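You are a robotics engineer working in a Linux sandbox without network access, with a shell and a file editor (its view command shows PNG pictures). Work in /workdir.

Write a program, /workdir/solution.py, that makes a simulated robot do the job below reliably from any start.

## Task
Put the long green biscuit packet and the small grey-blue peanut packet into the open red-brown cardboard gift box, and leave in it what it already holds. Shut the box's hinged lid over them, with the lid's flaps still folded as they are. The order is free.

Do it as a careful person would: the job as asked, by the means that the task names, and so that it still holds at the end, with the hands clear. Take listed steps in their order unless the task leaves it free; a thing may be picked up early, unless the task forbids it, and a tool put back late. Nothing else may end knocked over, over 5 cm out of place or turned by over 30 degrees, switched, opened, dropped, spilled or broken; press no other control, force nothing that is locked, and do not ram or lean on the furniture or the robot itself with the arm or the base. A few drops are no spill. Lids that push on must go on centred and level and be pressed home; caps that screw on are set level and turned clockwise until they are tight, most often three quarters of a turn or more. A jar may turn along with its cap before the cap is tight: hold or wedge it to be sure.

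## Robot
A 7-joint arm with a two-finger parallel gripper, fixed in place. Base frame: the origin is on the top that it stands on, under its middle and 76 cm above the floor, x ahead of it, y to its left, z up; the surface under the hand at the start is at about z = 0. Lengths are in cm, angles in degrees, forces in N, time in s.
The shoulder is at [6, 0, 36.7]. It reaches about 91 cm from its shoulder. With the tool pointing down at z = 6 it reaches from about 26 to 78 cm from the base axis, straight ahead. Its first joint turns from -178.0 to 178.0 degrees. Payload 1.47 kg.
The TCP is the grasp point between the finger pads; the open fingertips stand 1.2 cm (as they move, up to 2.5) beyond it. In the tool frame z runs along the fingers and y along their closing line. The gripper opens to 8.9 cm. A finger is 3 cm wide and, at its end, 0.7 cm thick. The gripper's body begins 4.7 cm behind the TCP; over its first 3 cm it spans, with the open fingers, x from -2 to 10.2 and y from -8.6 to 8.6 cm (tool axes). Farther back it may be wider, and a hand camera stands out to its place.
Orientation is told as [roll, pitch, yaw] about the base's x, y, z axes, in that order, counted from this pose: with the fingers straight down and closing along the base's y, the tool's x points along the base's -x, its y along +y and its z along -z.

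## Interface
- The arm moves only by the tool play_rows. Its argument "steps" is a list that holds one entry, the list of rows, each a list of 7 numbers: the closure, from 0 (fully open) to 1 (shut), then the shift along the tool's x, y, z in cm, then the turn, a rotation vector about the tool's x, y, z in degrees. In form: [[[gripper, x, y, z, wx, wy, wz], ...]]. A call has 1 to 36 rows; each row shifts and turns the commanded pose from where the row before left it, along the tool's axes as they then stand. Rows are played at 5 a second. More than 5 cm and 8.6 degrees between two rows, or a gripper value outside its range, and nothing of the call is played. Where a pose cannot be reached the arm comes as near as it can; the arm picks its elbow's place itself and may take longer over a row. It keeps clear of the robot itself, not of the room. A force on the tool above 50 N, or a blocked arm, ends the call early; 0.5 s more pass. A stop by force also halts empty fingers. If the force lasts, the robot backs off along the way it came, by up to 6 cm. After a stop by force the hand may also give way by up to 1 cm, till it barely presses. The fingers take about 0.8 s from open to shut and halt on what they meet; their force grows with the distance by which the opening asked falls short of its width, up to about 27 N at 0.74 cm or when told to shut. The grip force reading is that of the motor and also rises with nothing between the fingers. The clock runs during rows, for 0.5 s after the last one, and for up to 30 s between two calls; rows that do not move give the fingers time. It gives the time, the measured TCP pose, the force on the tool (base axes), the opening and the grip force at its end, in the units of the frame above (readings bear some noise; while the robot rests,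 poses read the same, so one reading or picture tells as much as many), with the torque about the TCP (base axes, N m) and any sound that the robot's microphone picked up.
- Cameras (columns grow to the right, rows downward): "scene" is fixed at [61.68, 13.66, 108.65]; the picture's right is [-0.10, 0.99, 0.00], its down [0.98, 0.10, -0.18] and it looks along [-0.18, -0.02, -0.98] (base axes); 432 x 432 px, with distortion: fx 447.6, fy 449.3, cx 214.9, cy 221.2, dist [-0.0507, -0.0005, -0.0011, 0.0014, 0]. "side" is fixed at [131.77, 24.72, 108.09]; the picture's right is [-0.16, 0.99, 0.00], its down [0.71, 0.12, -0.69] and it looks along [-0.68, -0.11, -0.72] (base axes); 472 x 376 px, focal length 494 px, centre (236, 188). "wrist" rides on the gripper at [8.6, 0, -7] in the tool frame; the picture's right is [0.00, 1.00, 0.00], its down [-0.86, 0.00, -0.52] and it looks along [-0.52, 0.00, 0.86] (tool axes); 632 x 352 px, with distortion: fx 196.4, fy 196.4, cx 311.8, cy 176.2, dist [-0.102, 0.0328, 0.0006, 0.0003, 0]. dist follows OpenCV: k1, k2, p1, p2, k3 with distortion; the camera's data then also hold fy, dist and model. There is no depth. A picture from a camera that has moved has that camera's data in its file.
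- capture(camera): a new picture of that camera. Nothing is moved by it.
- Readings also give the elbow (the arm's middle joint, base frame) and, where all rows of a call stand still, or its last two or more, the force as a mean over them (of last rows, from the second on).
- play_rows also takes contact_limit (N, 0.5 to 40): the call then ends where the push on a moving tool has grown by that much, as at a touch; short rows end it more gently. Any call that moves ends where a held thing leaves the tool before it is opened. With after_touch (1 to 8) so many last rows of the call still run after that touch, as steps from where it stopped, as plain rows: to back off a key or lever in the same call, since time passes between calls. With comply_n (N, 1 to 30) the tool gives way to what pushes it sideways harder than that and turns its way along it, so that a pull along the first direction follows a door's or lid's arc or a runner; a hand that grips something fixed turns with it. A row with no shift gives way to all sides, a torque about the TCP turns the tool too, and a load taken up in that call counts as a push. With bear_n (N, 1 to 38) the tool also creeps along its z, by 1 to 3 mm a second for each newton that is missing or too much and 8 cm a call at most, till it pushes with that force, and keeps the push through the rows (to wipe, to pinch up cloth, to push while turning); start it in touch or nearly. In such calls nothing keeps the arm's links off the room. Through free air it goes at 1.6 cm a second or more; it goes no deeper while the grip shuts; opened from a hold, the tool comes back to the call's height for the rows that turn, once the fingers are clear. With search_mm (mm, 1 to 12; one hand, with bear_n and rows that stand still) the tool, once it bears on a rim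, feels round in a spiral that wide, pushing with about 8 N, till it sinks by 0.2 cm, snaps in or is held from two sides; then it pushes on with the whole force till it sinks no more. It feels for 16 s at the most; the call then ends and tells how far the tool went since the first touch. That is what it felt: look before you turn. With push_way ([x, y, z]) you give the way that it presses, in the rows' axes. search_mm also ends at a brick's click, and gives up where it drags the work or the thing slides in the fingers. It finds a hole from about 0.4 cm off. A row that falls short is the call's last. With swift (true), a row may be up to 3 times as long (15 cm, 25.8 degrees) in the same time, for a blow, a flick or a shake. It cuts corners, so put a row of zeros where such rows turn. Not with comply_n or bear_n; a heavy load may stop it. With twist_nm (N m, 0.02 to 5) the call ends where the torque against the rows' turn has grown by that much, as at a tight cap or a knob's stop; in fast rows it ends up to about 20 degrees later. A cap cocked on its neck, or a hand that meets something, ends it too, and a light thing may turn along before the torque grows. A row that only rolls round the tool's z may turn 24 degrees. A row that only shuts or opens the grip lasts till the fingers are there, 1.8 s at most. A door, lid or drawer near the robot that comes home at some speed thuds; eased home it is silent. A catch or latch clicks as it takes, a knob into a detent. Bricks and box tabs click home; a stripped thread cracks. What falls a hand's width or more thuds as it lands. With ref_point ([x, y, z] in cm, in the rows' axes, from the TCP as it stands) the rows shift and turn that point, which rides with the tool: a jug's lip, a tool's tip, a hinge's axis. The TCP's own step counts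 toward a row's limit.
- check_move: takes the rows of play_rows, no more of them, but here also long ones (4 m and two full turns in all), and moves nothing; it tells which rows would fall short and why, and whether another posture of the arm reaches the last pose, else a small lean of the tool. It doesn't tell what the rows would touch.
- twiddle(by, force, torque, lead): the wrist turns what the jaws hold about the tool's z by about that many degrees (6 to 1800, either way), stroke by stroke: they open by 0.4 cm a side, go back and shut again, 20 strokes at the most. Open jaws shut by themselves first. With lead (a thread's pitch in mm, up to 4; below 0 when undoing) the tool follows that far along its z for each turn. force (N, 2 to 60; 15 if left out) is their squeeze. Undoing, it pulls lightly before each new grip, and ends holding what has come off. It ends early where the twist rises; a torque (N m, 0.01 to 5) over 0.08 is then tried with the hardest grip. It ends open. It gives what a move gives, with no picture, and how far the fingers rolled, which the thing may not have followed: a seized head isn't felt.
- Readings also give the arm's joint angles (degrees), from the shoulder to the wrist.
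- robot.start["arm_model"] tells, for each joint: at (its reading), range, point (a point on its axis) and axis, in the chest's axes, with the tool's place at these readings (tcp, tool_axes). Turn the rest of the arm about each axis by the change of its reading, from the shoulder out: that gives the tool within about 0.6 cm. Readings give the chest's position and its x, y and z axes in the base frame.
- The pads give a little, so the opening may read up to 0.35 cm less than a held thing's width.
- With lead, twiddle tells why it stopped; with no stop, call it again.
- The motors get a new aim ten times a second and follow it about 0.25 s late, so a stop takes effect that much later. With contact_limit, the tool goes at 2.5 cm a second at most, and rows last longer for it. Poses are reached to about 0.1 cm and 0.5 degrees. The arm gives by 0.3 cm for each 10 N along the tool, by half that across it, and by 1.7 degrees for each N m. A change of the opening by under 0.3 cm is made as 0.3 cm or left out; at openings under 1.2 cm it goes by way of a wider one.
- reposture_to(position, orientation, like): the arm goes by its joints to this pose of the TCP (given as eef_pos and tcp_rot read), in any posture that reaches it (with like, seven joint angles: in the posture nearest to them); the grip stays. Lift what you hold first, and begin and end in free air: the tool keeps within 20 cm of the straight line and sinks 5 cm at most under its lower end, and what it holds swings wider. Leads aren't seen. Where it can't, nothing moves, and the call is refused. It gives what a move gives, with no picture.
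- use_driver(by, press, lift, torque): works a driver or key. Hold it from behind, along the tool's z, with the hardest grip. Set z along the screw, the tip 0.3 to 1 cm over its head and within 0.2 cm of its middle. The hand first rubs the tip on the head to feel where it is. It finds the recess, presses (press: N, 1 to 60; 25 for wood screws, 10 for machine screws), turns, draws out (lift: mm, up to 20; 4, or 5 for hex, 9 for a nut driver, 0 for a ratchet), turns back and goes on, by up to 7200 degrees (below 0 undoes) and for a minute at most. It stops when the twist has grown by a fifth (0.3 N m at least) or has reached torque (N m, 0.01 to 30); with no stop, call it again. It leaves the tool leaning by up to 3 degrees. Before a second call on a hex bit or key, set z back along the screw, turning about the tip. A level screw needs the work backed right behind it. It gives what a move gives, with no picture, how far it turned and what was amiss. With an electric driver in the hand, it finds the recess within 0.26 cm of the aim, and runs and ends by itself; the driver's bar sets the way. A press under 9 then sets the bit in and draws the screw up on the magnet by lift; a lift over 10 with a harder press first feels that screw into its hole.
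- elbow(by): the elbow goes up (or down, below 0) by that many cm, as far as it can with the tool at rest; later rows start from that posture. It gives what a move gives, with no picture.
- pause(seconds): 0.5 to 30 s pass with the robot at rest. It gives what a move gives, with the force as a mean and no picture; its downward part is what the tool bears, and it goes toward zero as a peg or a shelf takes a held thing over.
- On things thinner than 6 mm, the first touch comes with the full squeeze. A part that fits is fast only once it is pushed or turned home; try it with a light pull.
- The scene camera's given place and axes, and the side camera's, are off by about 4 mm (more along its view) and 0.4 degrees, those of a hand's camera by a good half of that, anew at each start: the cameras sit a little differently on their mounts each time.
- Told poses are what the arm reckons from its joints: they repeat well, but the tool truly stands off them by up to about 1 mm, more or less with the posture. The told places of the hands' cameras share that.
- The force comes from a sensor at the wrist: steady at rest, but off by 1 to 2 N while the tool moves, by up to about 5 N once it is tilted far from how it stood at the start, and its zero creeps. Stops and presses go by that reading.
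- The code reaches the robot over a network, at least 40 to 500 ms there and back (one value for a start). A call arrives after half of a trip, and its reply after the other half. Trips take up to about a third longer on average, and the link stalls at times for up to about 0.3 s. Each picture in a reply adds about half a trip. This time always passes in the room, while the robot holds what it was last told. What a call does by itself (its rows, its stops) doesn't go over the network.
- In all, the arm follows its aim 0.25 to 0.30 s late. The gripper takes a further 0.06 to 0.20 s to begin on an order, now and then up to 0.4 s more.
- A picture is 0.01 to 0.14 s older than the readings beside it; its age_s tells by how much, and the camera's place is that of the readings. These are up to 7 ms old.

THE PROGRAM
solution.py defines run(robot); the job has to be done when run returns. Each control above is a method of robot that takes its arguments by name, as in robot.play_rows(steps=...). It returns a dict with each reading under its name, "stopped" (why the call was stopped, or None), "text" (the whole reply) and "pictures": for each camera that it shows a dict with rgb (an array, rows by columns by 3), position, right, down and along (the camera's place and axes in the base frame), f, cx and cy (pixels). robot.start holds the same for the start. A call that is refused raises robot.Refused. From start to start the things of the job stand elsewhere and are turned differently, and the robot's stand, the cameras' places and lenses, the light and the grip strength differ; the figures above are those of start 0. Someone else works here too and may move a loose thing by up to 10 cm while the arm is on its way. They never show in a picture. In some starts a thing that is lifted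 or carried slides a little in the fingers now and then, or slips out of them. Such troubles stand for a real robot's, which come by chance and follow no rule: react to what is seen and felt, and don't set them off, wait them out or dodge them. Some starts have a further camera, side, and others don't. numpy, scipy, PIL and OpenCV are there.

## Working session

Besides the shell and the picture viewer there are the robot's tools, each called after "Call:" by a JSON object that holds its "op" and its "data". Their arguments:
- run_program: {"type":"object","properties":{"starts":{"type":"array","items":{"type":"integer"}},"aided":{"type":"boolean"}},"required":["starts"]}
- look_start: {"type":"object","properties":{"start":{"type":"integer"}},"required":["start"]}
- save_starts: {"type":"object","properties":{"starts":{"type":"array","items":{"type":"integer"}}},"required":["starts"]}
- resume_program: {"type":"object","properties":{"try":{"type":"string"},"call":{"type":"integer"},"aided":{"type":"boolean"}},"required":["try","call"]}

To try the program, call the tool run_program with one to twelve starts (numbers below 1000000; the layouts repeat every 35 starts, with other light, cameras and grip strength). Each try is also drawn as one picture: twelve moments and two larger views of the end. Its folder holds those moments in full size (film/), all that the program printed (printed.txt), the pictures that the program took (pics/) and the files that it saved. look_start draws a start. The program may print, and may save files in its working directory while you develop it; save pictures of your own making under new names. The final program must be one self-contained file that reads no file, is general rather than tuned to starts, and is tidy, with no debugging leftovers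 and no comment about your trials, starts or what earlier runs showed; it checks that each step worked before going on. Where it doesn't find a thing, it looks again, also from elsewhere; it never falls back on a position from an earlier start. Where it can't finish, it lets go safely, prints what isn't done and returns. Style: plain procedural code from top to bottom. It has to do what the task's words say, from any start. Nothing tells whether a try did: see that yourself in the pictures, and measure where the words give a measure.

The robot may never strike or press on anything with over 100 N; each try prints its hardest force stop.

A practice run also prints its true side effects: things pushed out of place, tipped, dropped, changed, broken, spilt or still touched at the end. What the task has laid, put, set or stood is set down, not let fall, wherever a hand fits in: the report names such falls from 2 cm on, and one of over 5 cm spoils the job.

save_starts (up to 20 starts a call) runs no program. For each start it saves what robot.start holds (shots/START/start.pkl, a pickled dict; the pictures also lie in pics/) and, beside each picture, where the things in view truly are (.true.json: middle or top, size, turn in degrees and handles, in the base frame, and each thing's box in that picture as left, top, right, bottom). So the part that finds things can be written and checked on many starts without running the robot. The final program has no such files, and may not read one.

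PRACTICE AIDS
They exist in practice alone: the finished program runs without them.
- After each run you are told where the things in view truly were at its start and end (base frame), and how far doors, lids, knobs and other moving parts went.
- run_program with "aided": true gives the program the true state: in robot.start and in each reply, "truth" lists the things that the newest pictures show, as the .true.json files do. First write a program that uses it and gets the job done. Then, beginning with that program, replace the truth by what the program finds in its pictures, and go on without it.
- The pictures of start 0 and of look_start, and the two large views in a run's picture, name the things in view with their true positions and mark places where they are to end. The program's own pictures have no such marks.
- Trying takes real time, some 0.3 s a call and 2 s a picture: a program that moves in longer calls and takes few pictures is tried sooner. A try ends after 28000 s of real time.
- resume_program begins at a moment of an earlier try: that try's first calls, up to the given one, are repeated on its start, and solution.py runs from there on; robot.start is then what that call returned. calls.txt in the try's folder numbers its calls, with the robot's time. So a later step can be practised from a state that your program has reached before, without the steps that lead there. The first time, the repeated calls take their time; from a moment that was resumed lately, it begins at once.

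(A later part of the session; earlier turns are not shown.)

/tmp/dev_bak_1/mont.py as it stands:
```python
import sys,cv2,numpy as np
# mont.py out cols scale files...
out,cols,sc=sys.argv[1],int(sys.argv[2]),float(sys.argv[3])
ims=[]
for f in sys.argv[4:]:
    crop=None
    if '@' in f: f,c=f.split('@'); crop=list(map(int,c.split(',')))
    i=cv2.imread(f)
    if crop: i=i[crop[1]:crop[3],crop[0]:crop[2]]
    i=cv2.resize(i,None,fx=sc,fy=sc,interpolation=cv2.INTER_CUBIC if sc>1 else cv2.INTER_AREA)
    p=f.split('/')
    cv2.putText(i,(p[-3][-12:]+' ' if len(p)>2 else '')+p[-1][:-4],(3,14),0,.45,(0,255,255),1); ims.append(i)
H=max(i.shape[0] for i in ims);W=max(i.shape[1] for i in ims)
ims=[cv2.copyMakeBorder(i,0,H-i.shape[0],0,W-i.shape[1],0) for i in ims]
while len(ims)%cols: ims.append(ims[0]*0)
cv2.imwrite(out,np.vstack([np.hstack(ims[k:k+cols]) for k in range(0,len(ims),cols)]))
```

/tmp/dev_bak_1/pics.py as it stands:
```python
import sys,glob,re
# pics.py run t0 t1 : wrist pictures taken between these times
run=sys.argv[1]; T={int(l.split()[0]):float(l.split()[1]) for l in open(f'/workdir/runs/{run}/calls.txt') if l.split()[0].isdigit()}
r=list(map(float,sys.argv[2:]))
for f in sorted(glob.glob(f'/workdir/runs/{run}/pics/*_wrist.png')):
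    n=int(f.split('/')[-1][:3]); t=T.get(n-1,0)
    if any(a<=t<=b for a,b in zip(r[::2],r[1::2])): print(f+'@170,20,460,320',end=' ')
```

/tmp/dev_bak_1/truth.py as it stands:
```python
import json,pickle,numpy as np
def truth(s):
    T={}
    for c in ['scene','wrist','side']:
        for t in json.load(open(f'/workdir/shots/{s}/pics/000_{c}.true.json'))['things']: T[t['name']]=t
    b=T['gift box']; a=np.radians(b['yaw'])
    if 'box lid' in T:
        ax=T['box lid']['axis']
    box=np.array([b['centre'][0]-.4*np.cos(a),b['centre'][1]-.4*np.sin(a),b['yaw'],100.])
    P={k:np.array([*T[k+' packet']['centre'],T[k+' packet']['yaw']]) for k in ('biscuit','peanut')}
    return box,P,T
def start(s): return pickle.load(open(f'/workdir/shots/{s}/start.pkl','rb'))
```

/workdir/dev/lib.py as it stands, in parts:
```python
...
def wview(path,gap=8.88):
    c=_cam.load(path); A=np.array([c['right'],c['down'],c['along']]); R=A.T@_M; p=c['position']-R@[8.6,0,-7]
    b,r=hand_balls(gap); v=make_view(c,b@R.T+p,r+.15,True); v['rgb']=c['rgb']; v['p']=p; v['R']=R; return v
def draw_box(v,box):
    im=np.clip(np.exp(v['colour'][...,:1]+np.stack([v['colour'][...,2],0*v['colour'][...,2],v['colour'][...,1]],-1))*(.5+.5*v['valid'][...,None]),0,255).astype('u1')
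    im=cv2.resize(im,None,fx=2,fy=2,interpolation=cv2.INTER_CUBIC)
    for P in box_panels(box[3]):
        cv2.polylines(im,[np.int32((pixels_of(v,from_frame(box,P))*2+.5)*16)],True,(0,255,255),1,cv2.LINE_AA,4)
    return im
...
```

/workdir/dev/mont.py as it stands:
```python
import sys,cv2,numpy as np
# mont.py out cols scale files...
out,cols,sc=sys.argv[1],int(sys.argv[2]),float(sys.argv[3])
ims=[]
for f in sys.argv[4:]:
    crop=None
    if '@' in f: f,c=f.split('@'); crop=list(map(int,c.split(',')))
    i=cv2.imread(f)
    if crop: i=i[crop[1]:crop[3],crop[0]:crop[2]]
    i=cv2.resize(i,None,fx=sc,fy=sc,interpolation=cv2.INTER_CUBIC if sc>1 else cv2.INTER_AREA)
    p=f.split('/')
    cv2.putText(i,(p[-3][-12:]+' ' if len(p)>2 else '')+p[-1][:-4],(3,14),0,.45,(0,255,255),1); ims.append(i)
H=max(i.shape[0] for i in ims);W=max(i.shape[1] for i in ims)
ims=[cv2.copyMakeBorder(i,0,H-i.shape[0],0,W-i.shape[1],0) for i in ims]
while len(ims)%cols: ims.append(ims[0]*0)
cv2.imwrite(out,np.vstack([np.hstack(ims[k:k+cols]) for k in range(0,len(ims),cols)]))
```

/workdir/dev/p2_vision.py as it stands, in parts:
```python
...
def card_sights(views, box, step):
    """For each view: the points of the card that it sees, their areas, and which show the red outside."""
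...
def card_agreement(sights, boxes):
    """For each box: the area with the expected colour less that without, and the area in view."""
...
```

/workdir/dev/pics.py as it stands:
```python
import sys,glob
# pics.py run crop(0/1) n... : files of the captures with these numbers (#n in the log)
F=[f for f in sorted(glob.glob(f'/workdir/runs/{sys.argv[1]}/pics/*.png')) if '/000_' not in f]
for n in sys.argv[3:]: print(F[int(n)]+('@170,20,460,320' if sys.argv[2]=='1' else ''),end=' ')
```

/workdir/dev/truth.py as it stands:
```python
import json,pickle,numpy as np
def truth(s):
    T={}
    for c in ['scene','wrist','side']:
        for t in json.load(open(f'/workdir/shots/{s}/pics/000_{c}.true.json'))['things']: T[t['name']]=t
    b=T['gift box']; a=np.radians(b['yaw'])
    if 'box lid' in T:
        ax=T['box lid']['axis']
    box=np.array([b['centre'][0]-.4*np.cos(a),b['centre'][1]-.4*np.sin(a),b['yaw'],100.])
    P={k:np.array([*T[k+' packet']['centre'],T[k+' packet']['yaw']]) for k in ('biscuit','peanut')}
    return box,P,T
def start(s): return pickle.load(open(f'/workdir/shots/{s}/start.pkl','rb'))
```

Call:
{"op": "run_program", "data": {"starts": [11,12,16,6], "aided": true}}

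```text
start 11: the program ran to its end; ended at 350 s after 154 calls; force stops 0; side effects: none; picture: runs/012_start11/film.png
truly, at the start (base frame, cm): biscuit packet middle [41.8, 45.6, 1.0], turned 142.0 degrees; gift box middle [39.9, 9.2, 3.2], turned -42.0 degrees; peanut packet middle [20.3, 26.0, 1.0], turned -29.0 degrees; box lid middle [45.0, 15.5, 13.0], turned to -10.0 degrees (shut 90.0, open -90.0); box tuck flap middle [44.9, 15.4, 19.7], turned to 102.0 degrees (shut 90.0, open 0.0); box left lid wing middle [37.2, 19.8, 13.0], turned to 88.0 degrees (shut 90.0, open 0.0); box right lid wing middle [50.1, 8.1, 13.0], turned to 88.0 degrees (shut 90.0, open 0.0); wafer bar middle [34.9, 13.7, 2.5], turned -42.0 degrees; handful of shredded paper middle [36.6, 12.2, 0.9], turned -42.0 degrees
truly, at the end (base frame, cm): biscuit packet middle [41.2, 45.6, 0.9]; gift box middle [39.9, 9.2, 3.2], turned -42.0 degrees; peanut packet middle [20.3, 26.0, 1.0], turned -29.0 degrees; box lid middle [45.0, 15.5, 13.0], turned to -10.0 degrees (shut 90.0, open -90.0); box left lid wing middle [37.2, 19.8, 13.0], turned to 88.0 degrees (shut 90.0, open 0.0); box tuck flap middle [44.9, 15.4, 19.7], turned to 102.0 degrees (shut 90.0, open 0.0); box right lid wing middle [50.1, 8.1, 13.0], turned to 88.0 degrees (shut 90.0, open 0.0); wafer bar middle [34.9, 13.7, 2.5], turned -42.0 degrees; handful of shredded paper middle [36.6, 12.2, 0.9], turned -42.0 degrees
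truly, parts that move: box lid turns from 90 (shut) to -90 (open) degrees: -10 at the start, -10 to -10 on the way, -10 at the end; box tuck flap turns from 90 (shut) to 0 (open) degrees: 102 at the start, 102 to 102 on the way, 102 at the end; box left lid wing turns from 90 (shut) to 0 (open) degrees: 88 at the start, 88 to 88 on the way, 88 at the end; box right lid wing turns from 90 (shut) to 0 (open) degrees: 88 at the start, 88 to 88 on the way, 88 at the end; upper blank left front tab turns from 90 (shut) to 0 (open) degrees: 0 at the start, 0 to 0 on the way, 0 at the end; lower blank left front tab turns from 90 (shut) to 0 (open) degrees: 0 at the start, 0 to 0 on the way, 0 at the end; lower blank front wall turns from 90 (shut) to 0 (open) degrees: 0 at the start, 0 to 0 on the way, 0 at the end; upper blank front wall turns from 90 (shut) to 0 (open) degrees: 0 at the start, 0 to 0 on the way, 0 at the end
(0, 0, 0, 0) q0.84 F0.6 [-0.1  0.   0. ] [-0.  -0.1  0.1] [-0.1 -0.   0. ] [-0.  -0.   0.1]
(15, 0, 0, 0) q0.78 F0.3 [-0.   0.1  0. ] [-0.1  0.1 -0. ] [-0. -0. -0.] [-0.1  0.  -0. ]
(-15, 0, 0, 0) q0.78 F1.1 [0.1 0.1 0.2] [0. 0. 0.] [0.1 0.  0.2] [-0.  -0.   0.1]
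(0, 0, 15, 0) q0.78 F0.9 [0.1 0.1 0.1] [-0.   0.   0.1] [-0.   0.   0.1] [-0.1  0.   0.1]
(25, 0, 0, 0) q0.76 F0.5 [-0.   0.   0.2] [-0.   0.   0.2] [0.  0.  0.3] [-0.  -0.1  0.4]
(25, 5, 15, 0) q0.77 F0.3 [-5.  -0.6  6.7] [-2.9 -2.3 10.1]
(0, 0, 0, 1.4) q0.81 F1.9 [-0.1  0.   0.1] [-0.1 -0.   0. ] [-0.2  0.   0. ] [-0.1 -0.  -0. ]

start 12: the program ran to its end; ended at 314 s after 154 calls; force stops 0; side effects: none; picture: runs/012_start12/film.png
truly, at the start (base frame, cm): biscuit packet middle [42.8, 47.3, 1.0], turned -171.0 degrees; gift box middle [33.1, 17.2, 3.2], turned -140.0 degrees; peanut packet middle [26.4, 39.5, 1.0], turned -104.0 degrees; box lid middle [38.6, 11.2, 13.0], turned to -10.0 degrees (shut 90.0, open -90.0)
truly, at the end (base frame, cm): biscuit packet middle [42.6, 46.2, 0.9]; gift box middle [33.1, 17.2, 3.2], turned -140.0 degrees; peanut packet middle [26.4, 39.5, 1.0], turned -104.0 degrees; box lid middle [38.6, 11.2, 13.0], turned to -10.0 degrees (shut 90.0, open -90.0); box left lid wing middle [44.0, 18.4, 13.0], turned to 88.0 degrees (shut 90.0, open 0.0); wafer bar middle [38.3, 21.5, 2.5], turned -140.0 degrees; box tuck flap middle [38.5, 11.3, 19.7], turned to 102.0 degrees (shut 90.0, open 0.0); handful of shredded paper middle [36.5, 20.0, 0.9], turned -140.0 degrees; box right lid wing middle [30.6, 7.3, 13.0], turned to 88.0 degrees (shut 90.0, open 0.0)
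truly, parts that move: box lid turns from 90 (shut) to -90 (open) degrees: -10 at the start, -10 to -10 on the way, -10 at the end; box left lid wing turns from 90 (shut) to 0 (open) degrees: 88 at the start, 88 to 88 on the way, 88 at the end; box tuck flap turns from 90 (shut) to 0 (open) degrees: 102 at the start, 102 to 102 on the way, 102 at the end; box right lid wing turns from 90 (shut) to 0 (open) degrees: 88 at the start, 88 to 88 on the way, 88 at the end; lower blank front wall turns from 90 (shut) to 0 (open) degrees: 0 at the start, 0 to 0 on the way, 0 at the end; upper blank front wall turns from 90 (shut) to 0 (open) degrees: 0 at the start, 0 to 0 on the way, 0 at the end; upper blank left front tab turns from 90 (shut) to 0 (open) degrees: 0 at the start, 0 to 0 on the way, 0 at the end; lower blank left front tab turns from 90 (shut) to 0 (open) degrees: 0 at the start, 0 to 0 on the way, 0 at the end
(0, 0, 0, 0.7) q0.81 F1.8 [-0.  0.  0.] [-0.1 -0.1  0.1] [-0. -0.  0.] [-0.1 -0.1  0. ]
(-15, 0, 0, 0.7) q0.76 F1.6 [-0.1  0.   0.1] [-0.   0.   0.2] [-0.   0.   0.1] [-0.   0.1  0.1]
(25, 0, 0, 0.7) q0.76 F1.4 [-0.1 -0.1  0.1] [-0.  -0.1  0.2] [-0.  -0.1  0.2] [-0.1 -0.1  0.3]
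(25, 5, 15, 0.7) q0.77 F0.9 [-0.1 -0.   0.1] [-0.1 -0.1  0.2] [-0.7 -0.   0.7] [-0.7 -0.2  0.8]
(-15, 0, 0, 1.4) q0.78 F0.1 [ 0.6 -0.   2.7] [2.3 0.  8.8]
(25, 0, 0, 1.4) q0.68 F0.7 [ 0.  -0.1  0. ] [-0.  -0.1  0.2] [-0.1 -0.1  0.3] [-0.3  0.   0.4]
(25, 5, 15, 1.4) q0.72 F0.8 [-0.   0.1  0. ] [-0.2  0.1  0.2] [-0.3  0.   0.4] [-0.5  0.1  0.7]

start 16: the program ran to its end; ended at 349 s after 154 calls; force stops 0; side effects: peanuts was dropped, not set down; peanut packet was let fall 7 cm into its place; picture: runs/012_start16/film.png
truly, at the start (base frame, cm): biscuit packet middle [54.0, 60.9, 1.0], turned 111.0 degrees; gift box middle [64.9, 33.7, 3.2], turned 47.0 degrees; peanut packet middle [34.1, 38.0, 1.0], turned -180.0 degrees; box lid middle [58.7, 38.9, 13.0], turned to -10.0 degrees (shut 90.0, open -90.0); box left lid wing middle [54.3, 31.1, 13.0], turned to 88.0 degrees (shut 90.0, open 0.0); box tuck flap middle [58.8, 38.8, 19.7], turned to 102.0 degrees (shut 90.0, open 0.0)
truly, at the end (base frame, cm): biscuit packet middle [54.0, 60.9, 1.0], turned 111.0 degrees; gift box middle [64.9, 33.7, 3.2], turned 47.0 degrees; peanut packet middle [34.1, 37.7, 1.0]; box lid middle [58.7, 38.9, 13.0], turned to -10.0 degrees (shut 90.0, open -90.0); box left lid wing middle [54.3, 31.1, 13.0], turned to 88.0 degrees (shut 90.0, open 0.0); box tuck flap middle [58.8, 38.8, 19.7], turned to 102.0 degrees (shut 90.0, open 0.0); box right lid wing middle [66.1, 43.9, 13.0], turned to 88.0 degrees (shut 90.0, open 0.0); wafer bar middle [60.3, 28.8, 2.5], turned 47.0 degrees; gift with a red bow middle [57.8, 13.9, 10.0], turned -134.0 degrees; handful of shredded paper middle [61.9, 30.4, 0.9], turned 47.0 degrees; maroon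 gift middle [58.0, 14.0, 3.2], turned -135.0 degrees
truly, parts that move: box lid turns from 90 (shut) to -90 (open) degrees: -10 at the start, -10 to -10 on the way, -10 at the end; box left lid wing turns from 90 (shut) to 0 (open) degrees: 88 at the start, 88 to 88 on the way, 88 at the end; box tuck flap turns from 90 (shut) to 0 (open) degrees: 102 at the start, 102 to 102 on the way, 102 at the end; box right lid wing turns from 90 (shut) to 0 (open) degrees: 88 at the start, 88 to 88 on the way, 88 at the end
(0, 0, 0, 0) q0.89 F0.7 [0.  0.  0.1] [-0.  -0.1  0.1] [ 0.  -0.1  0.1] [-0.  -0.1  0.1]
(15, 0, 0, 0) q0.88 F0.3 [-0.1 -0.   0.2] [ 0.  -0.   0.2] [-0.1 -0.   0.3] [-0.  -0.   0.2]
(-15, 0, 0, 0) q0.87 F1.1 [ 0.1 -0.1  0.3] [-0.  -0.   0.3] [-0.   0.   0.4] [ 0.  -0.   0.4]
(0, 0, 15, 0) q0.87 F1.1 [ 0.  -0.1  0.2] [-0.  -0.1  0.2] [-0.  -0.1  0.2] [-0.  -0.1  0.3]
(25, 0, 0, 0) q0.87 F0.5 [-0.  -0.   0.2] [-0.1 -0.   0.3] [-0.7  0.1  0.6] [-0.7  0.1  0.6]
(25, 5, 15, 0) q0.87 F0.5 [-0.4  0.2  0.6] [-8.3 -1.1  5.9]
(0, 0, 0, 1.4) q0.88 F1.7 [ 0.1 -0.   0.1] [0.1 0.  0.1] [0.1 0.  0.1] [0.1 0.  0.1]

start 6: the program ran to its end; ended at 407 s after 161 calls; force stops 0; side effects: none; picture: runs/012_start6/film.png
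truly, at the start (base frame, cm): biscuit packet middle [52.8, 53.3, 1.0], turned -77.0 degrees; gift box middle [59.2, 32.1, 3.2], turned 47.0 degrees; peanut packet middle [28.9, 34.2, 1.0], turned 117.0 degrees; box lid middle [52.9, 37.2, 13.0], turned to -10.0 degrees (shut 90.0, open -90.0); box left lid wing middle [48.6, 29.5, 13.0], turned to 88.0 degrees (shut 90.0, open 0.0); box tuck flap middle [53.0, 37.1, 19.7], turned to 102.0 degrees (shut 90.0, open 0.0); gift with a red bow middle [29.5, -14.3, 10.0], turned -134.0 degrees; piece of tape middle [51.7, -13.2, 7.6], turned -142.0 degrees; upper blank right front tab middle [54.3, 3.5, 0.2], turned to -0.0 degrees (shut 90.0, open 0.0); lower blank right front tab middle [54.9, 4.9, 0.1], turned to -0.0 degrees (shut 90.0, open 0.0); wafer bar middle [54.6, 27.1, 2.5], turned 47.0 degrees; maroon gift middle [29.7, -14.3, 3.2], turned -135.0 degrees; upper blank front wall middle [62.2, 12.2, 0.2], turned to 0.0 degrees (shut 90.0, open 0.0)
truly, at the end (base frame, cm): biscuit packet middle [52.8, 53.3, 1.0], turned -77.0 degrees; gift box middle [59.2, 32.1, 3.2], turned 47.0 degrees; peanut packet middle [27.6, 34.0, 1.0]; box lid middle [52.9, 37.2, 13.0], turned to -10.0 degrees (shut 90.0, open -90.0); box left lid wing middle [48.6, 29.5, 13.0], turned to 88.0 degrees (shut 90.0, open 0.0); box tuck flap middle [53.0, 37.1, 19.7], turned to 102.0 degrees (shut 90.0, open 0.0); box right lid wing middle [60.3, 42.2, 13.0], turned to 88.0 degrees (shut 90.0, open 0.0); wafer bar middle [54.6, 27.1, 2.5], turned 47.0 degrees; handful of shredded paper middle [56.2, 28.8, 0.9], turned 47.0 degrees
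truly, parts that move: box lid turns from 90 (shut) to -90 (open) degrees: -10 at the start, -10 to -10 on the way, -10 at the end; box left lid wing turns from 90 (shut) to 0 (open) degrees: 88 at the start, 88 to 88 on the way, 88 at the end; box tuck flap turns from 90 (shut) to 0 (open) degrees: 102 at the start, 102 to 102 on the way, 102 at the end; upper blank right front tab turns from 90 (shut) to 0 (open) degrees: -0 at the start, -0 to -0 on the way, -0 at the end; lower blank right front tab turns from 90 (shut) to 0 (open) degrees: -0 at the start, -0 to -0 on the way, -0 at the end; upper blank front wall turns from 90 (shut) to 0 (open) degrees: 0 at the start, 0 to 0 on the way, 0 at the end; box right lid wing turns from 90 (shut) to 0 (open) degrees: 88 at the start, 88 to 88 on the way, 88 at the end; lower blank front wall turns from 90 (shut) to 0 (open) degrees: 0 at the start, 0 to 0 on the way, 0 at the end
(0, 0, 0, 0.7) q0.88 F0.9 [ 0.  -0.1 -0.1] [-0.  -0.  -0.1] [ 0.  -0.  -0.1] [-0.1  0.  -0.1]
(-15, 0, 0, 0.7) q0.85 F0.8 [-0.   0.   0.1] [-0.   0.1  0. ] [-0.   0.1  0. ] [-0.  0.  0.]
(25, 0, 0, 0.7) q0.85 F1.3 [ 0.   0.1 -0. ] [-0.1  0.1  0.2] [-0.1  0.1  0.3] [-0.2  0.1  0.4]
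(25, 5, 15, 0.7) q0.84 F1.3 [-0.1  0.   0.2] [-0.1 -0.   0.2] [-0.1  0.   0.3] [-0.4 -0.1  0.7]
(-15, 0, 0, 1.4) q0.86 F1.3 [0.1 0.1 0.1] [-0.  0.  0.] [-0.  -0.   0.1] [-0.1  0.1  0.1]
(25, 0, 0, 1.4) q0.87 F1.1 [-0.   0.1  0.1] [-0. -0. -0.] [-0.   0.   0.1] [-0.  -0.   0.1]
(25, 5, 15, 1.4) q0.85 F1.6 [-0.1 -0.   0.1] [-0.  -0.   0.1] [0.  0.  0.1] [-0.   0.   0.1]
```

```bash
cd /workdir
python3 dev/mont.py /tmp/m.png 5 1.05 $(python3 dev/pics.py 012_start12 1 1 8 15 22 28 29 30 33 34 47) $(python3 dev/pics.py 012_start6 1 1 8 29 36 48)
```

```text
Traceback (most recent call last):
  File "/workdir/dev/pics.py", line 4, in <module>
    for n in sys.argv[3:]: print(F[int(n)]+('@170,20,460,320' if sys.argv[2]=='1' else ''),end=' ')
                                 ~^^^^^^^^
IndexError: list index out of range
```

View /tmp/m.png

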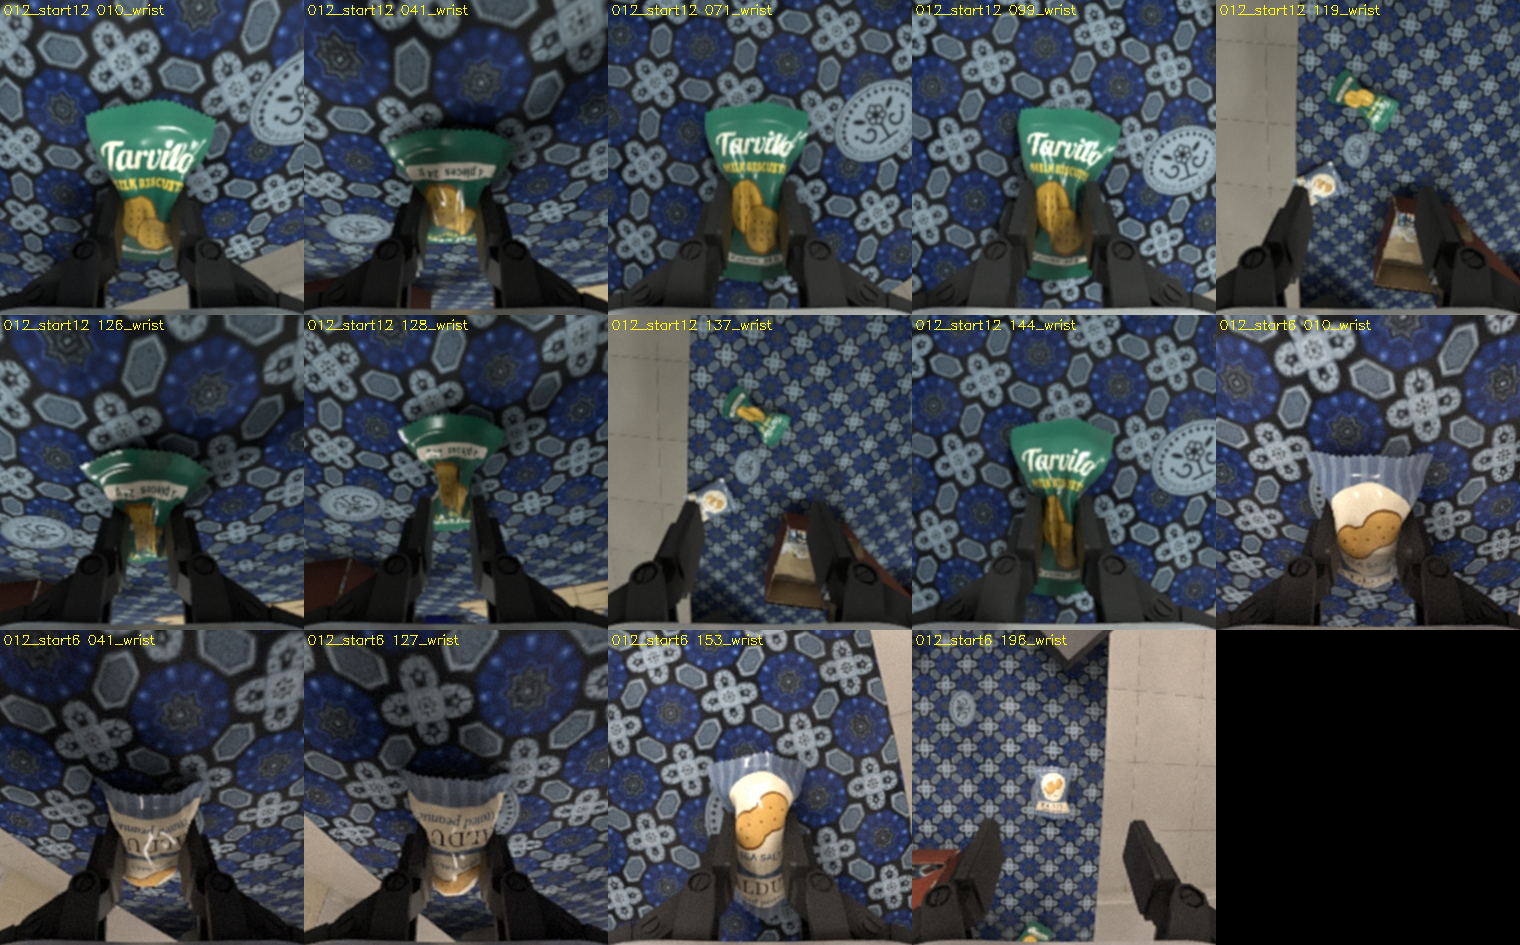

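```bash
cd /workdir/dev; cat >> lib.py <<'E'
def pic(run,n):
    import glob
    return [f for f in sorted(glob.glob(f'/workdir/runs/{run}/pics/*.png')) if '/000_' not in f][n]
def card_img(v): return np.uint8(np.dstack([0.25*v['cloth'],v['card'][...,1],v['card'][...,0]])*200+40*v['valid'][...,None]).clip(0,255)
E
cat > t10.py <<'E'
from lib import *
run=sys.argv[1]; box=truth(int(run.split('start')[1])%35)[0]; rows=[]
for n in map(int,sys.argv[2:]):
    v=wview(pic(run,n),3.5); rows.append(np.vstack([cv2.resize(draw_box(v,box),None,fx=.4,fy=.4,interpolation=cv2.INTER_AREA),cv2.resize(card_img(v),None,fx=.8,fy=.8)]))
    print(n,[x[0].round() for x in card_agreement(card_sights([v],box,.35),box[None])])
rows+=[rows[0]*0]*(-len(rows)%3)
cv2.imwrite('/tmp/m.png',np.vstack([np.hstack(rows[k:k+3]) for k in range(0,len(rows),3)]))
E
python3 t10.py 011_start21 29 33 34 61 12 66
```

```text
29 [np.float64(-46.0), np.float64(73.0)]
33 [np.float64(-12.0), np.float64(91.0)]
34 [np.float64(81.0), np.float64(143.0)]
61 [np.float64(6.0), np.float64(124.0)]
12 [np.float64(-8.0), np.float64(24.0)]
66 [np.float64(-12.0), np.float64(121.0)]
```

View /tmp/m.png

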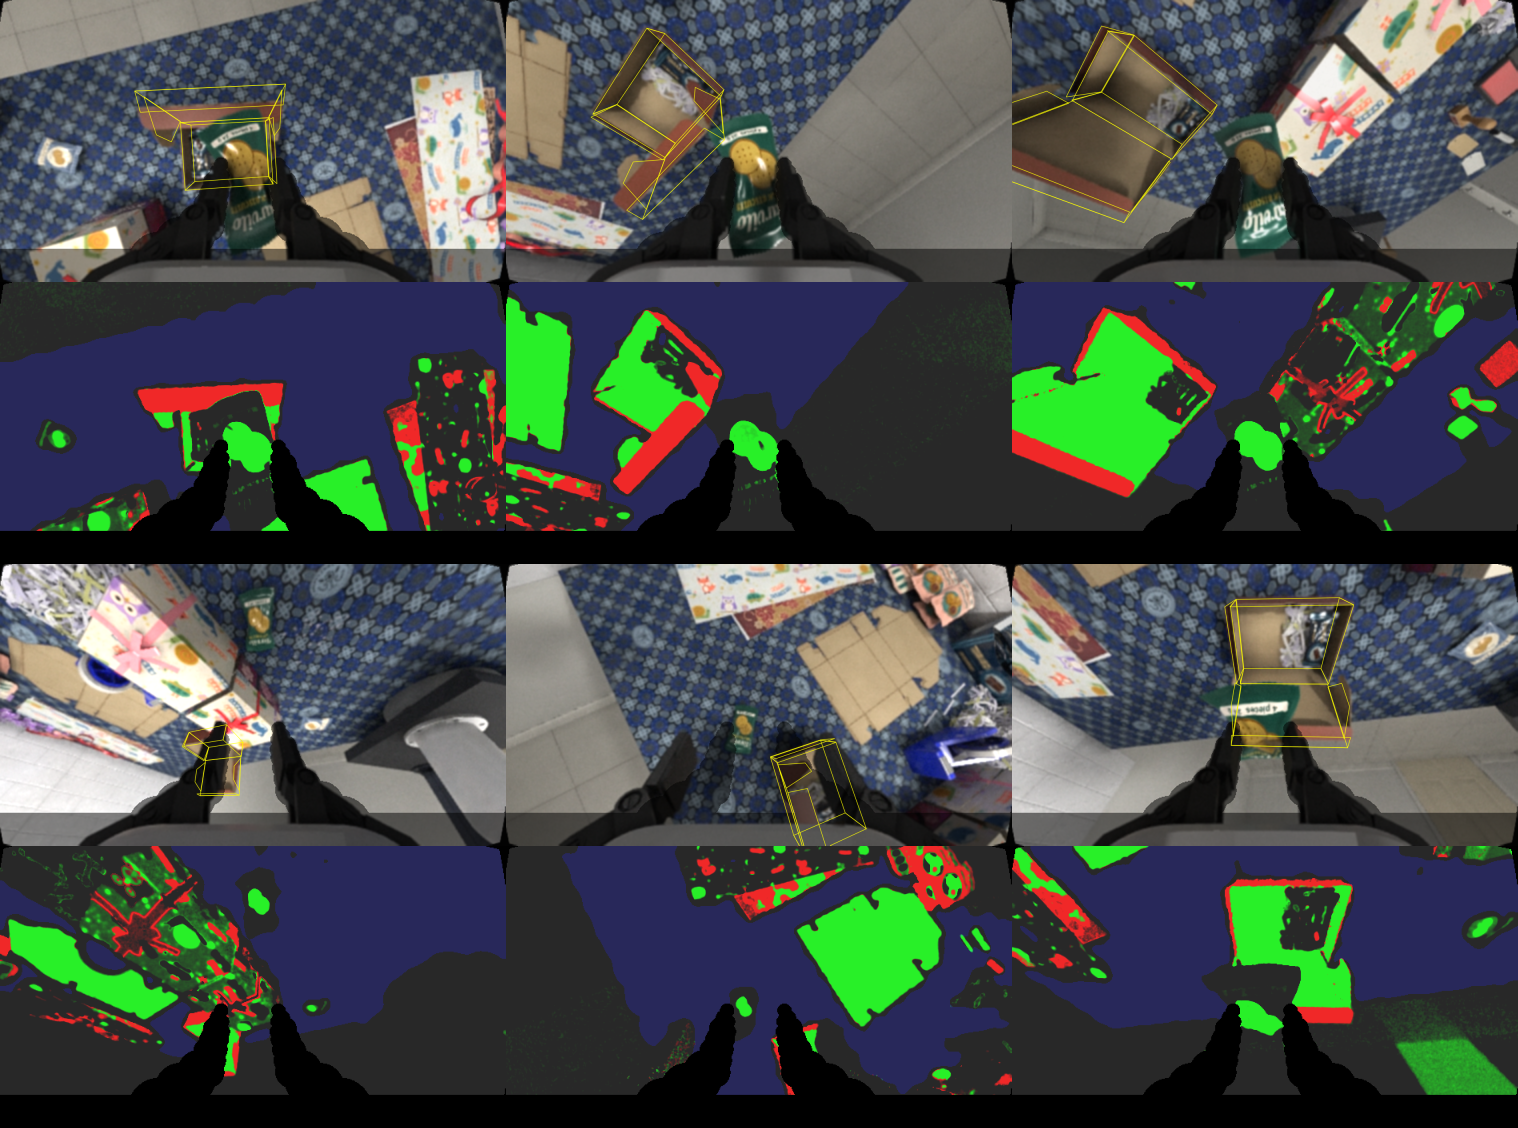

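```bash
cd /workdir/dev; ls; wc -l p*.py; cat build.sh; cat p1_model.py
```

```text
base.py
build.sh
cam.py
debug.py
e1.py
e2.py
e3.py
e4.py
ed.py
kin.py
lg.sh
lib.py
mont.py
p1_model.py
p2_vision.py
p3_plan.py
p4_job.py
pics.py
t1.py
t10.py
t2.py
t3.py
t4.py
t5.py
t6.py
t7.py
t8.py
t9.py
tr.py
truth.py
x_creep.py
x_grasp.py
  261 p1_model.py
  288 p2_vision.py
  243 p3_plan.py
  414 p4_job.py
    4 pics.py
 1210 total
#!/bin/sh
cd /workdir/dev; cat p1_* p2_* p3_* p4_* > ../solution.py
[ "$1" = final ] || cat debug.py >> ../solution.py
python3 -m pyflakes ../solution.py 2>/dev/null || python3 -c "compile(open('../solution.py').read(),'s','exec')"
"""Packs a biscuit packet and a peanut packet into a gift box and shuts its lid.

Lengths are in cm and angles in degrees. A pose of the tool is (position, rotation matrix).
The box's frame has x along its length, y toward the hinge and z up; a box is (x, y, yaw, lid),
where lid is the angle by which the lid stands open.
"""
import itertools

import cv2
import numpy as np
from scipy import ndimage, optimize
from scipy.spatial.transform import Rotation

UP = np.array([0.0, 0.0, 1.0])
TOOL_DOWN = np.diag([-1.0, 1.0, -1.0])
CAMERA = np.array([8.6, 0.0, -7.0])
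FULL_GAP, APPROACH, RELEASE = 8.88, 1.7, 0.6
CRUISE, STEREO_BASE, LID_CLEAR, STRAIN_LIMIT = 28.0, 5.0, 1.5, 25.0
JOINT_LOW = np.array([-165.0, -110.0, -165.0, 34.0, -165.0, -88.0, -168.0])
JOINT_HIGH = np.array([165.0, 112.0, 165.0, 171.0, 165.0, 170.0, 168.0])

BOX_X, BOX_Y, BOX_TOP = 9.0, 6.85, 6.3
LID_LENGTH, LID_OPEN = 13.5, 100.0
PAPER_EDGE, PAPER_TOP, WAFER_EDGE, WAFER_TOP = 0.6, 1.7, -3.9, 3.2
PACKET_FACE = 1.3
PACKET_GRID = np.array([(x, y, 0.0) for x in (-0.5, 0.0, 0.5) for y in (-0.5, -0.25, 0.0, 0.25, 0.5)])
MIDDLE, CORNERS = 7, [0, 4, 10, 14]
PLACE_HEADINGS = (-90.0, 90.0, 0.0, 180.0)
CLOTH = (4.3, -0.14, 0.2)

# size: width and length; hold: the opening that carries it without crushing it;
# redness: the most red over green (as a logarithm) that its ground shows; print: (shape, x, y, half width, half height, colour) in the packet's frame.
PACKETS = {
    "biscuit packet": dict(size=(5.6, 11.2), hold=3.6, redness=-0.2, ground=(56, 128, 96), print=[
        ("bar", 0.0, 3.3, 2.1, 0.6, (165, 200, 180)), ("bar", 0.0, 1.9, 2.1, 0.25, (150, 175, 90)),
        ("disc", -0.75, -0.2, 1.4, 1.45, (240, 195, 85)), ("disc", 0.6, -1.65, 1.4, 1.45, (240, 195, 85)),
        ("bar", 0.0, -3.7, 2.1, 0.3, (170, 175, 155))]),
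    "peanut packet": dict(size=(6.6, 9.2), hold=4.1, redness=0.07, ground=(112, 128, 152), print=[
        ("disc", 0.0, 1.05, 2.35, 2.45, (240, 228, 200)), ("bar", 0.0, -2.55, 3.1, 0.95, (210, 192, 160)),
        ("disc", -0.65, 0.7, 0.95, 0.9, (220, 172, 100)), ("disc", 0.65, 1.55, 0.95, 0.9, (220, 172, 100))]),
}


# ---------------------------------------------------------------- geometry

def turn(axes, angles):
    return Rotation.from_euler(axes, angles, degrees=True).as_matrix()


def unit(v):
    return v / np.linalg.norm(v, axis=-1, keepdims=True)


def wrap(angle, period=360.0):
    return (angle + period / 2) % period - period / 2


def combos(*values):
    return np.array(list(itertools.product(*values)), float)


def tool_rotation(heading, pitch=0.0, roll=0.0):
    """The tool with its camera toward heading; pitch raises the camera's side, roll one finger."""
    angles = np.stack(np.broadcast_arrays(heading + 180.0, pitch, roll), -1)
    return turn("ZYX", angles) @ TOOL_DOWN


def from_frame(frame, points):
    """Base coordinates of points given in an upright frame (x, y, yaw, ...)."""
    return np.asarray(points, float) @ turn("z", frame[2]).T + [frame[0], frame[1], 0.0]


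def to_frame(frame, points):
    return (np.asarray(points, float) - [frame[0], frame[1], 0.0]) @ turn("z", frame[2])


def block_points(low, high, step):
    return combos(*[np.linspace(a, b, int((b - a) / step) + 2) for a, b in zip(low, high)])


def search(cost, ranges, count=300):
    """The values within the ranges that cost least, and their cost, by a narrowing random search."""
    random, (low, high) = np.random.default_rng(0), np.array(ranges, float).T
    values = random.uniform(low, high, (2 * count, len(low)))
    for spread in 0.2 * 0.72 ** np.arange(13):
        costs = cost(values)
        best = values[np.argsort(costs)[:count // 15]]
        parents, a, b = best[random.integers(len(best), size=(3, count))]
        noise = spread * (high - low) * random.normal(size=parents.shape) * (random.random(parents.shape) < 0.4)
        values = np.clip(np.vstack([best, parents + 0.5 * (a - b) + noise]), low, high)
    return best[0], costs.min()


def distance_field(points, low, high, step):
    low = np.array(low, float)
    free = np.ones(((high - low) / step).astype(int) + 1, bool)
    cells = np.rint((points - low) / step).astype(int)
    free[tuple(cells[((cells >= 0) & (cells < free.shape)).all(1)].T)] = False
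    return (ndimage.distance_transform_edt(free) * step).astype(np.float32), low, step


def distance_at(field, points):
    grid, low, step = field
    cells = np.clip(((points - low) / step + 0.5).astype(np.int32), 0, np.array(grid.shape, np.int32) - 1)
    return grid[cells[..., 0], cells[..., 1], cells[..., 2]]


# ---------------------------------------------------------------- the arm and the hand

def arm_chain(start):
    model, chest = start["arm_model"], np.array(start["chest position"], float)
    return dict(at=np.array(model["at"]), point=np.array(model["point"]) + chest,
                axis=unit(np.array(model["axis"], float)), tcp=np.array(model["tcp"]) + chest,
                tool=Rotation.from_matrix(np.array(model["tool_axes"]).T).as_matrix())


def forward(arm, joints):
    """Tool positions and rotations, joint points and joint axes for rows of joint angles."""
    rot, shift = np.tile(np.eye(3), (len(joints), 1, 1)), np.zeros((len(joints), 3))
    points, axes = [], []
    for point, axis, angle in zip(arm["point"], arm["axis"], np.radians(joints - arm["at"]).T):
        points.append(rot @ point + shift)
        axes.append(rot @ axis)
        cross, angle = np.cross(np.eye(3), axis), angle[:, None, None]
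        rot = rot @ (np.eye(3) + np.sin(angle) * cross + (1 - np.cos(angle)) * (cross @ cross))
        shift = points[-1] - rot @ point
    return rot @ arm["tcp"] + shift, rot @ arm["tool"], np.stack(points, 1), np.stack(axes, 1)


def inverse(arm, positions, rotations, joints=None):
    """Elbow-up joint angles for many poses, and by how much each misses its pose."""
    if joints is None:
        wrist = positions - 24.7 * rotations[:, :, 2] - arm["point"][0]
        bearing = np.degrees(np.arctan2(wrist[:, 1], wrist[:, 0]))
        camera = np.degrees(np.arctan2(-rotations[:, 0, 1], rotations[:, 1, 1])) + 180.0
        reach = np.clip((np.hypot(wrist[:, 0], wrist[:, 1]) - 25.0) / 45.0, 0, 1)
        zero = np.zeros(len(wrist))
        joints = np.stack([bearing, 60 * reach - 5, zero, 160 - 100 * reach, zero, 25 + 35 * reach,
                           wrap(bearing - camera)], 1)
    joints = np.clip(joints, JOINT_LOW, JOINT_HIGH)
    miss, busy = np.full(len(joints), 9.0), np.arange(len(joints))
    for _ in range(30):
        tcp, rot, points, axes = forward(arm, joints[busy])
        twist = Rotation.from_matrix(rotations[busy] @ rot.transpose(0, 2, 1)).as_rotvec()
        error = np.hstack([positions[busy] - tcp, 25.0 * twist])
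        miss[busy] = np.linalg.norm(error, axis=1)
        jacobian = np.concatenate([np.cross(axes, tcp[:, None] - points), 25.0 * axes], 2)
        room = np.minimum(joints[busy] - JOINT_LOW, JOINT_HIGH - joints[busy])
        ease = np.clip(room / 15.0, 0.03, 1.0)[:, :, None] * jacobian
        pull = np.linalg.solve(jacobian.transpose(0, 2, 1) @ ease + 2.0 * np.eye(6), error[:, :, None])
        step = np.degrees(ease @ pull)[:, :, 0]
        step /= np.maximum(1.0, np.abs(step).max(1, keepdims=True) / 20.0)
        joints[busy] = np.clip(joints[busy] + step, JOINT_LOW, JOINT_HIGH)
        busy = busy[miss[busy] > 0.05]
        if not len(busy):
            break
    return joints, miss


def link_balls(arm, joints):
    """Centres and radii of balls that cover the upper arm, the forearm and the wrist."""
    points = forward(arm, joints)[2]
    spans = [(1, 2, 0.5, 8.0), (2, 3, 0.5, 9.0), (3, 4, 0.3, 8.0), (3, 4, 0.55, 7.0), (3, 4, 0.8, 6.0),
             (3, 4, 1.0, 6.0), (5, 6, 0.5, 5.5)]
    centres = [points[:, a] + share * (points[:, b] - points[:, a]) for a, b, share, _ in spans]
    return np.stack(centres, 1), np.array([span[3] for span in spans])


def finger_swing(gap):
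    return np.arcsin((gap / 2 - 0.9) / 5.5)


def fingertip(gap):
    """How far the fingertips stand beyond the TCP at an opening."""
    return 5.5 * np.cos(finger_swing(gap)) - 2.98


def hand_balls(gap):
    """Centres (tool frame) and radii of balls that cover the hand at an opening."""
    swing, tip, side = finger_swing(gap), fingertip(gap), gap / 2
    pivot = np.array([side + 2.6, tip - 6.1])
    knuckle = np.array([3.5, -9.1]) + 5.35 * np.array([np.sin(swing + 0.41), np.cos(swing + 0.41)])
    half = [(x, side + radius, tip - back, radius) for x in (-1.1, 0.0, 1.1)
            for back, radius in ((0.38, 0.38), (1.2, 0.45), (2.1, 0.55), (3.0, 0.55), (3.8, 0.6))]
    half += [(x, pivot[0] - d, pivot[1] + d, 0.68) for x in (-0.8, 0.8) for d in (0.0, 0.75, 1.5)]
    half += [(0.0, *(pivot + share * (knuckle - pivot)), 0.6) for share in (0.5, 1.0)]
    half += [(0.0, *(knuckle + share * ([3.5, -9.1] - knuckle)), 0.7) for share in (0.25, 0.5)]
    half += [(x, y, -5.7, 1.1) for x in (-1.2, 1.2) for y in (1.2, 3.8)]
    half += [(0.0, 2.6, -7.3, 2.6), (0.0, 2.1, -10.2, 3.0), (0.0, 1.2, -13.0, 3.5), (0.0, 1.3, -16.3, 4.1)]
    balls = half + [(x, -y, z, radius) for x, y, z, radius in half]
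    balls += [(9.1, 0, -7.5, 1.9), (7.0, 0, -9.2, 0.9), (5.2, 0, -10.4, 0.9), (-4.0, 0, -8.8, 2.0),
              (-4.0, 0, -10.3, 2.0), (0, 0, -20.5, 4.5), (0, 0, -25.0, 5.0)]
    balls = np.array(balls)
    return balls[:, :3], balls[:, 3]


def placed(points, positions, rotations):
    """Points of the tool frame at many poses: an array of poses by points by 3."""
    return points @ rotations.transpose(0, 2, 1) + positions[:, None]


def stand_distance(points):
    """Distance to the robot's raised base plate and to its column."""
    plate = np.maximum(np.abs(points - [0.6, 4.3, 5.0]) - [13.8, 17.4, 5.0], 0)
    column = np.hypot(np.hypot(points[..., 0] - 6.0, points[..., 1]), np.maximum(points[..., 2] - 38.0, 0)) - 7.5
    return np.minimum(np.linalg.norm(plate, axis=-1), column)


# ---------------------------------------------------------------- the box

def lid_axes(lid):
    """The direction from the hinge to the lid's free edge and the lid's outward normal."""
    angle = np.radians(lid)
    return np.array([0.0, -np.cos(angle), np.sin(angle)]), np.array([0.0, np.sin(angle), np.cos(angle)])


def box_panels(lid):
    """The card's panels in the box's frame, as four corners each, counterclockwise from outside."""
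    x, y, top = BOX_X, BOX_Y, BOX_TOP
    along, out = lid_axes(lid)

    def on_lid(corners):
        return [[a, y, top] + b * along - depth * out for a, b, depth in corners]

    wing = [(12.0, 0.0), (9.0, 4.3), (4.5, 4.6), (0.8, 0.0)]
    end = LID_LENGTH
    return np.array([
        [(-x, -y, 0), (x, -y, 0), (x, -y, top), (-x, -y, top)],
        [(x, y, 0), (-x, y, 0), (-x, y, top), (x, y, top)],
        [(-x, y, 0), (-x, -y, 0), (-x, -y, top), (-x, y, top)],
        [(x, -y, 0), (x, y, 0), (x - 0.1, y, top), (x - 0.1, -y, top)],
        [(x + 0.1, -y, 0), (x + 0.1, y, 0), (x + 0.75, y, top), (x + 0.75, -y, top)],
        on_lid([(-8.8, end, 0), (8.8, end, 0), (8.8, 0, 0), (-8.8, 0, 0)]),
        on_lid([(-8.4, end - 0.5, 2.4), (8.4, end - 0.5, 2.4), (8.8, end, 0), (-8.8, end, 0)]),
        on_lid([(8.7, b, depth) for b, depth in wing]),
        on_lid([(-8.7, b, depth) for b, depth in wing[::-1]])], float)


def panel_points(panels, step):
    """Points spread over panels, with their outward normals scaled to the area each stands for."""
    points, areas = [], []
    for a, b, c, d in panels:
        counts = [int(np.ceil(max(np.linalg.norm(e), np.linalg.norm(f)) / step))
                  for e, f in ((b - a, c - d), (d - a, c - b))]
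        u, v = combos(*[(np.arange(n) + 0.5) / n for n in counts]).T[:, :, None]
        points.append((1 - v) * (a + u * (b - a)) + v * (d + u * (c - d)))
        areas.append(np.cross((1 - v) * (b - a) + v * (c - d), (1 - u) * (d - a) + u * (c - b)) / len(u))
    return np.vstack(points), np.vstack(areas)


def hidden_by(panels, points, eye):
    """Which points have a panel between them and the eye."""
    hidden, sight = np.zeros(len(points), bool), eye - points
    for panel in panels:
        normal = np.cross(panel[2] - panel[0], panel[3] - panel[1])
        share = (panel[0] - points) @ normal / (sight @ normal + 1e-9)
        meet = points + share[:, None] * sight
        inward = np.cross(normal, np.roll(panel, -1, 0) - panel)
        hidden |= (share > 1e-3) & (share < 1) & (meet @ inward.T > (panel * inward).sum(1)).all(1)
    return hidden
```

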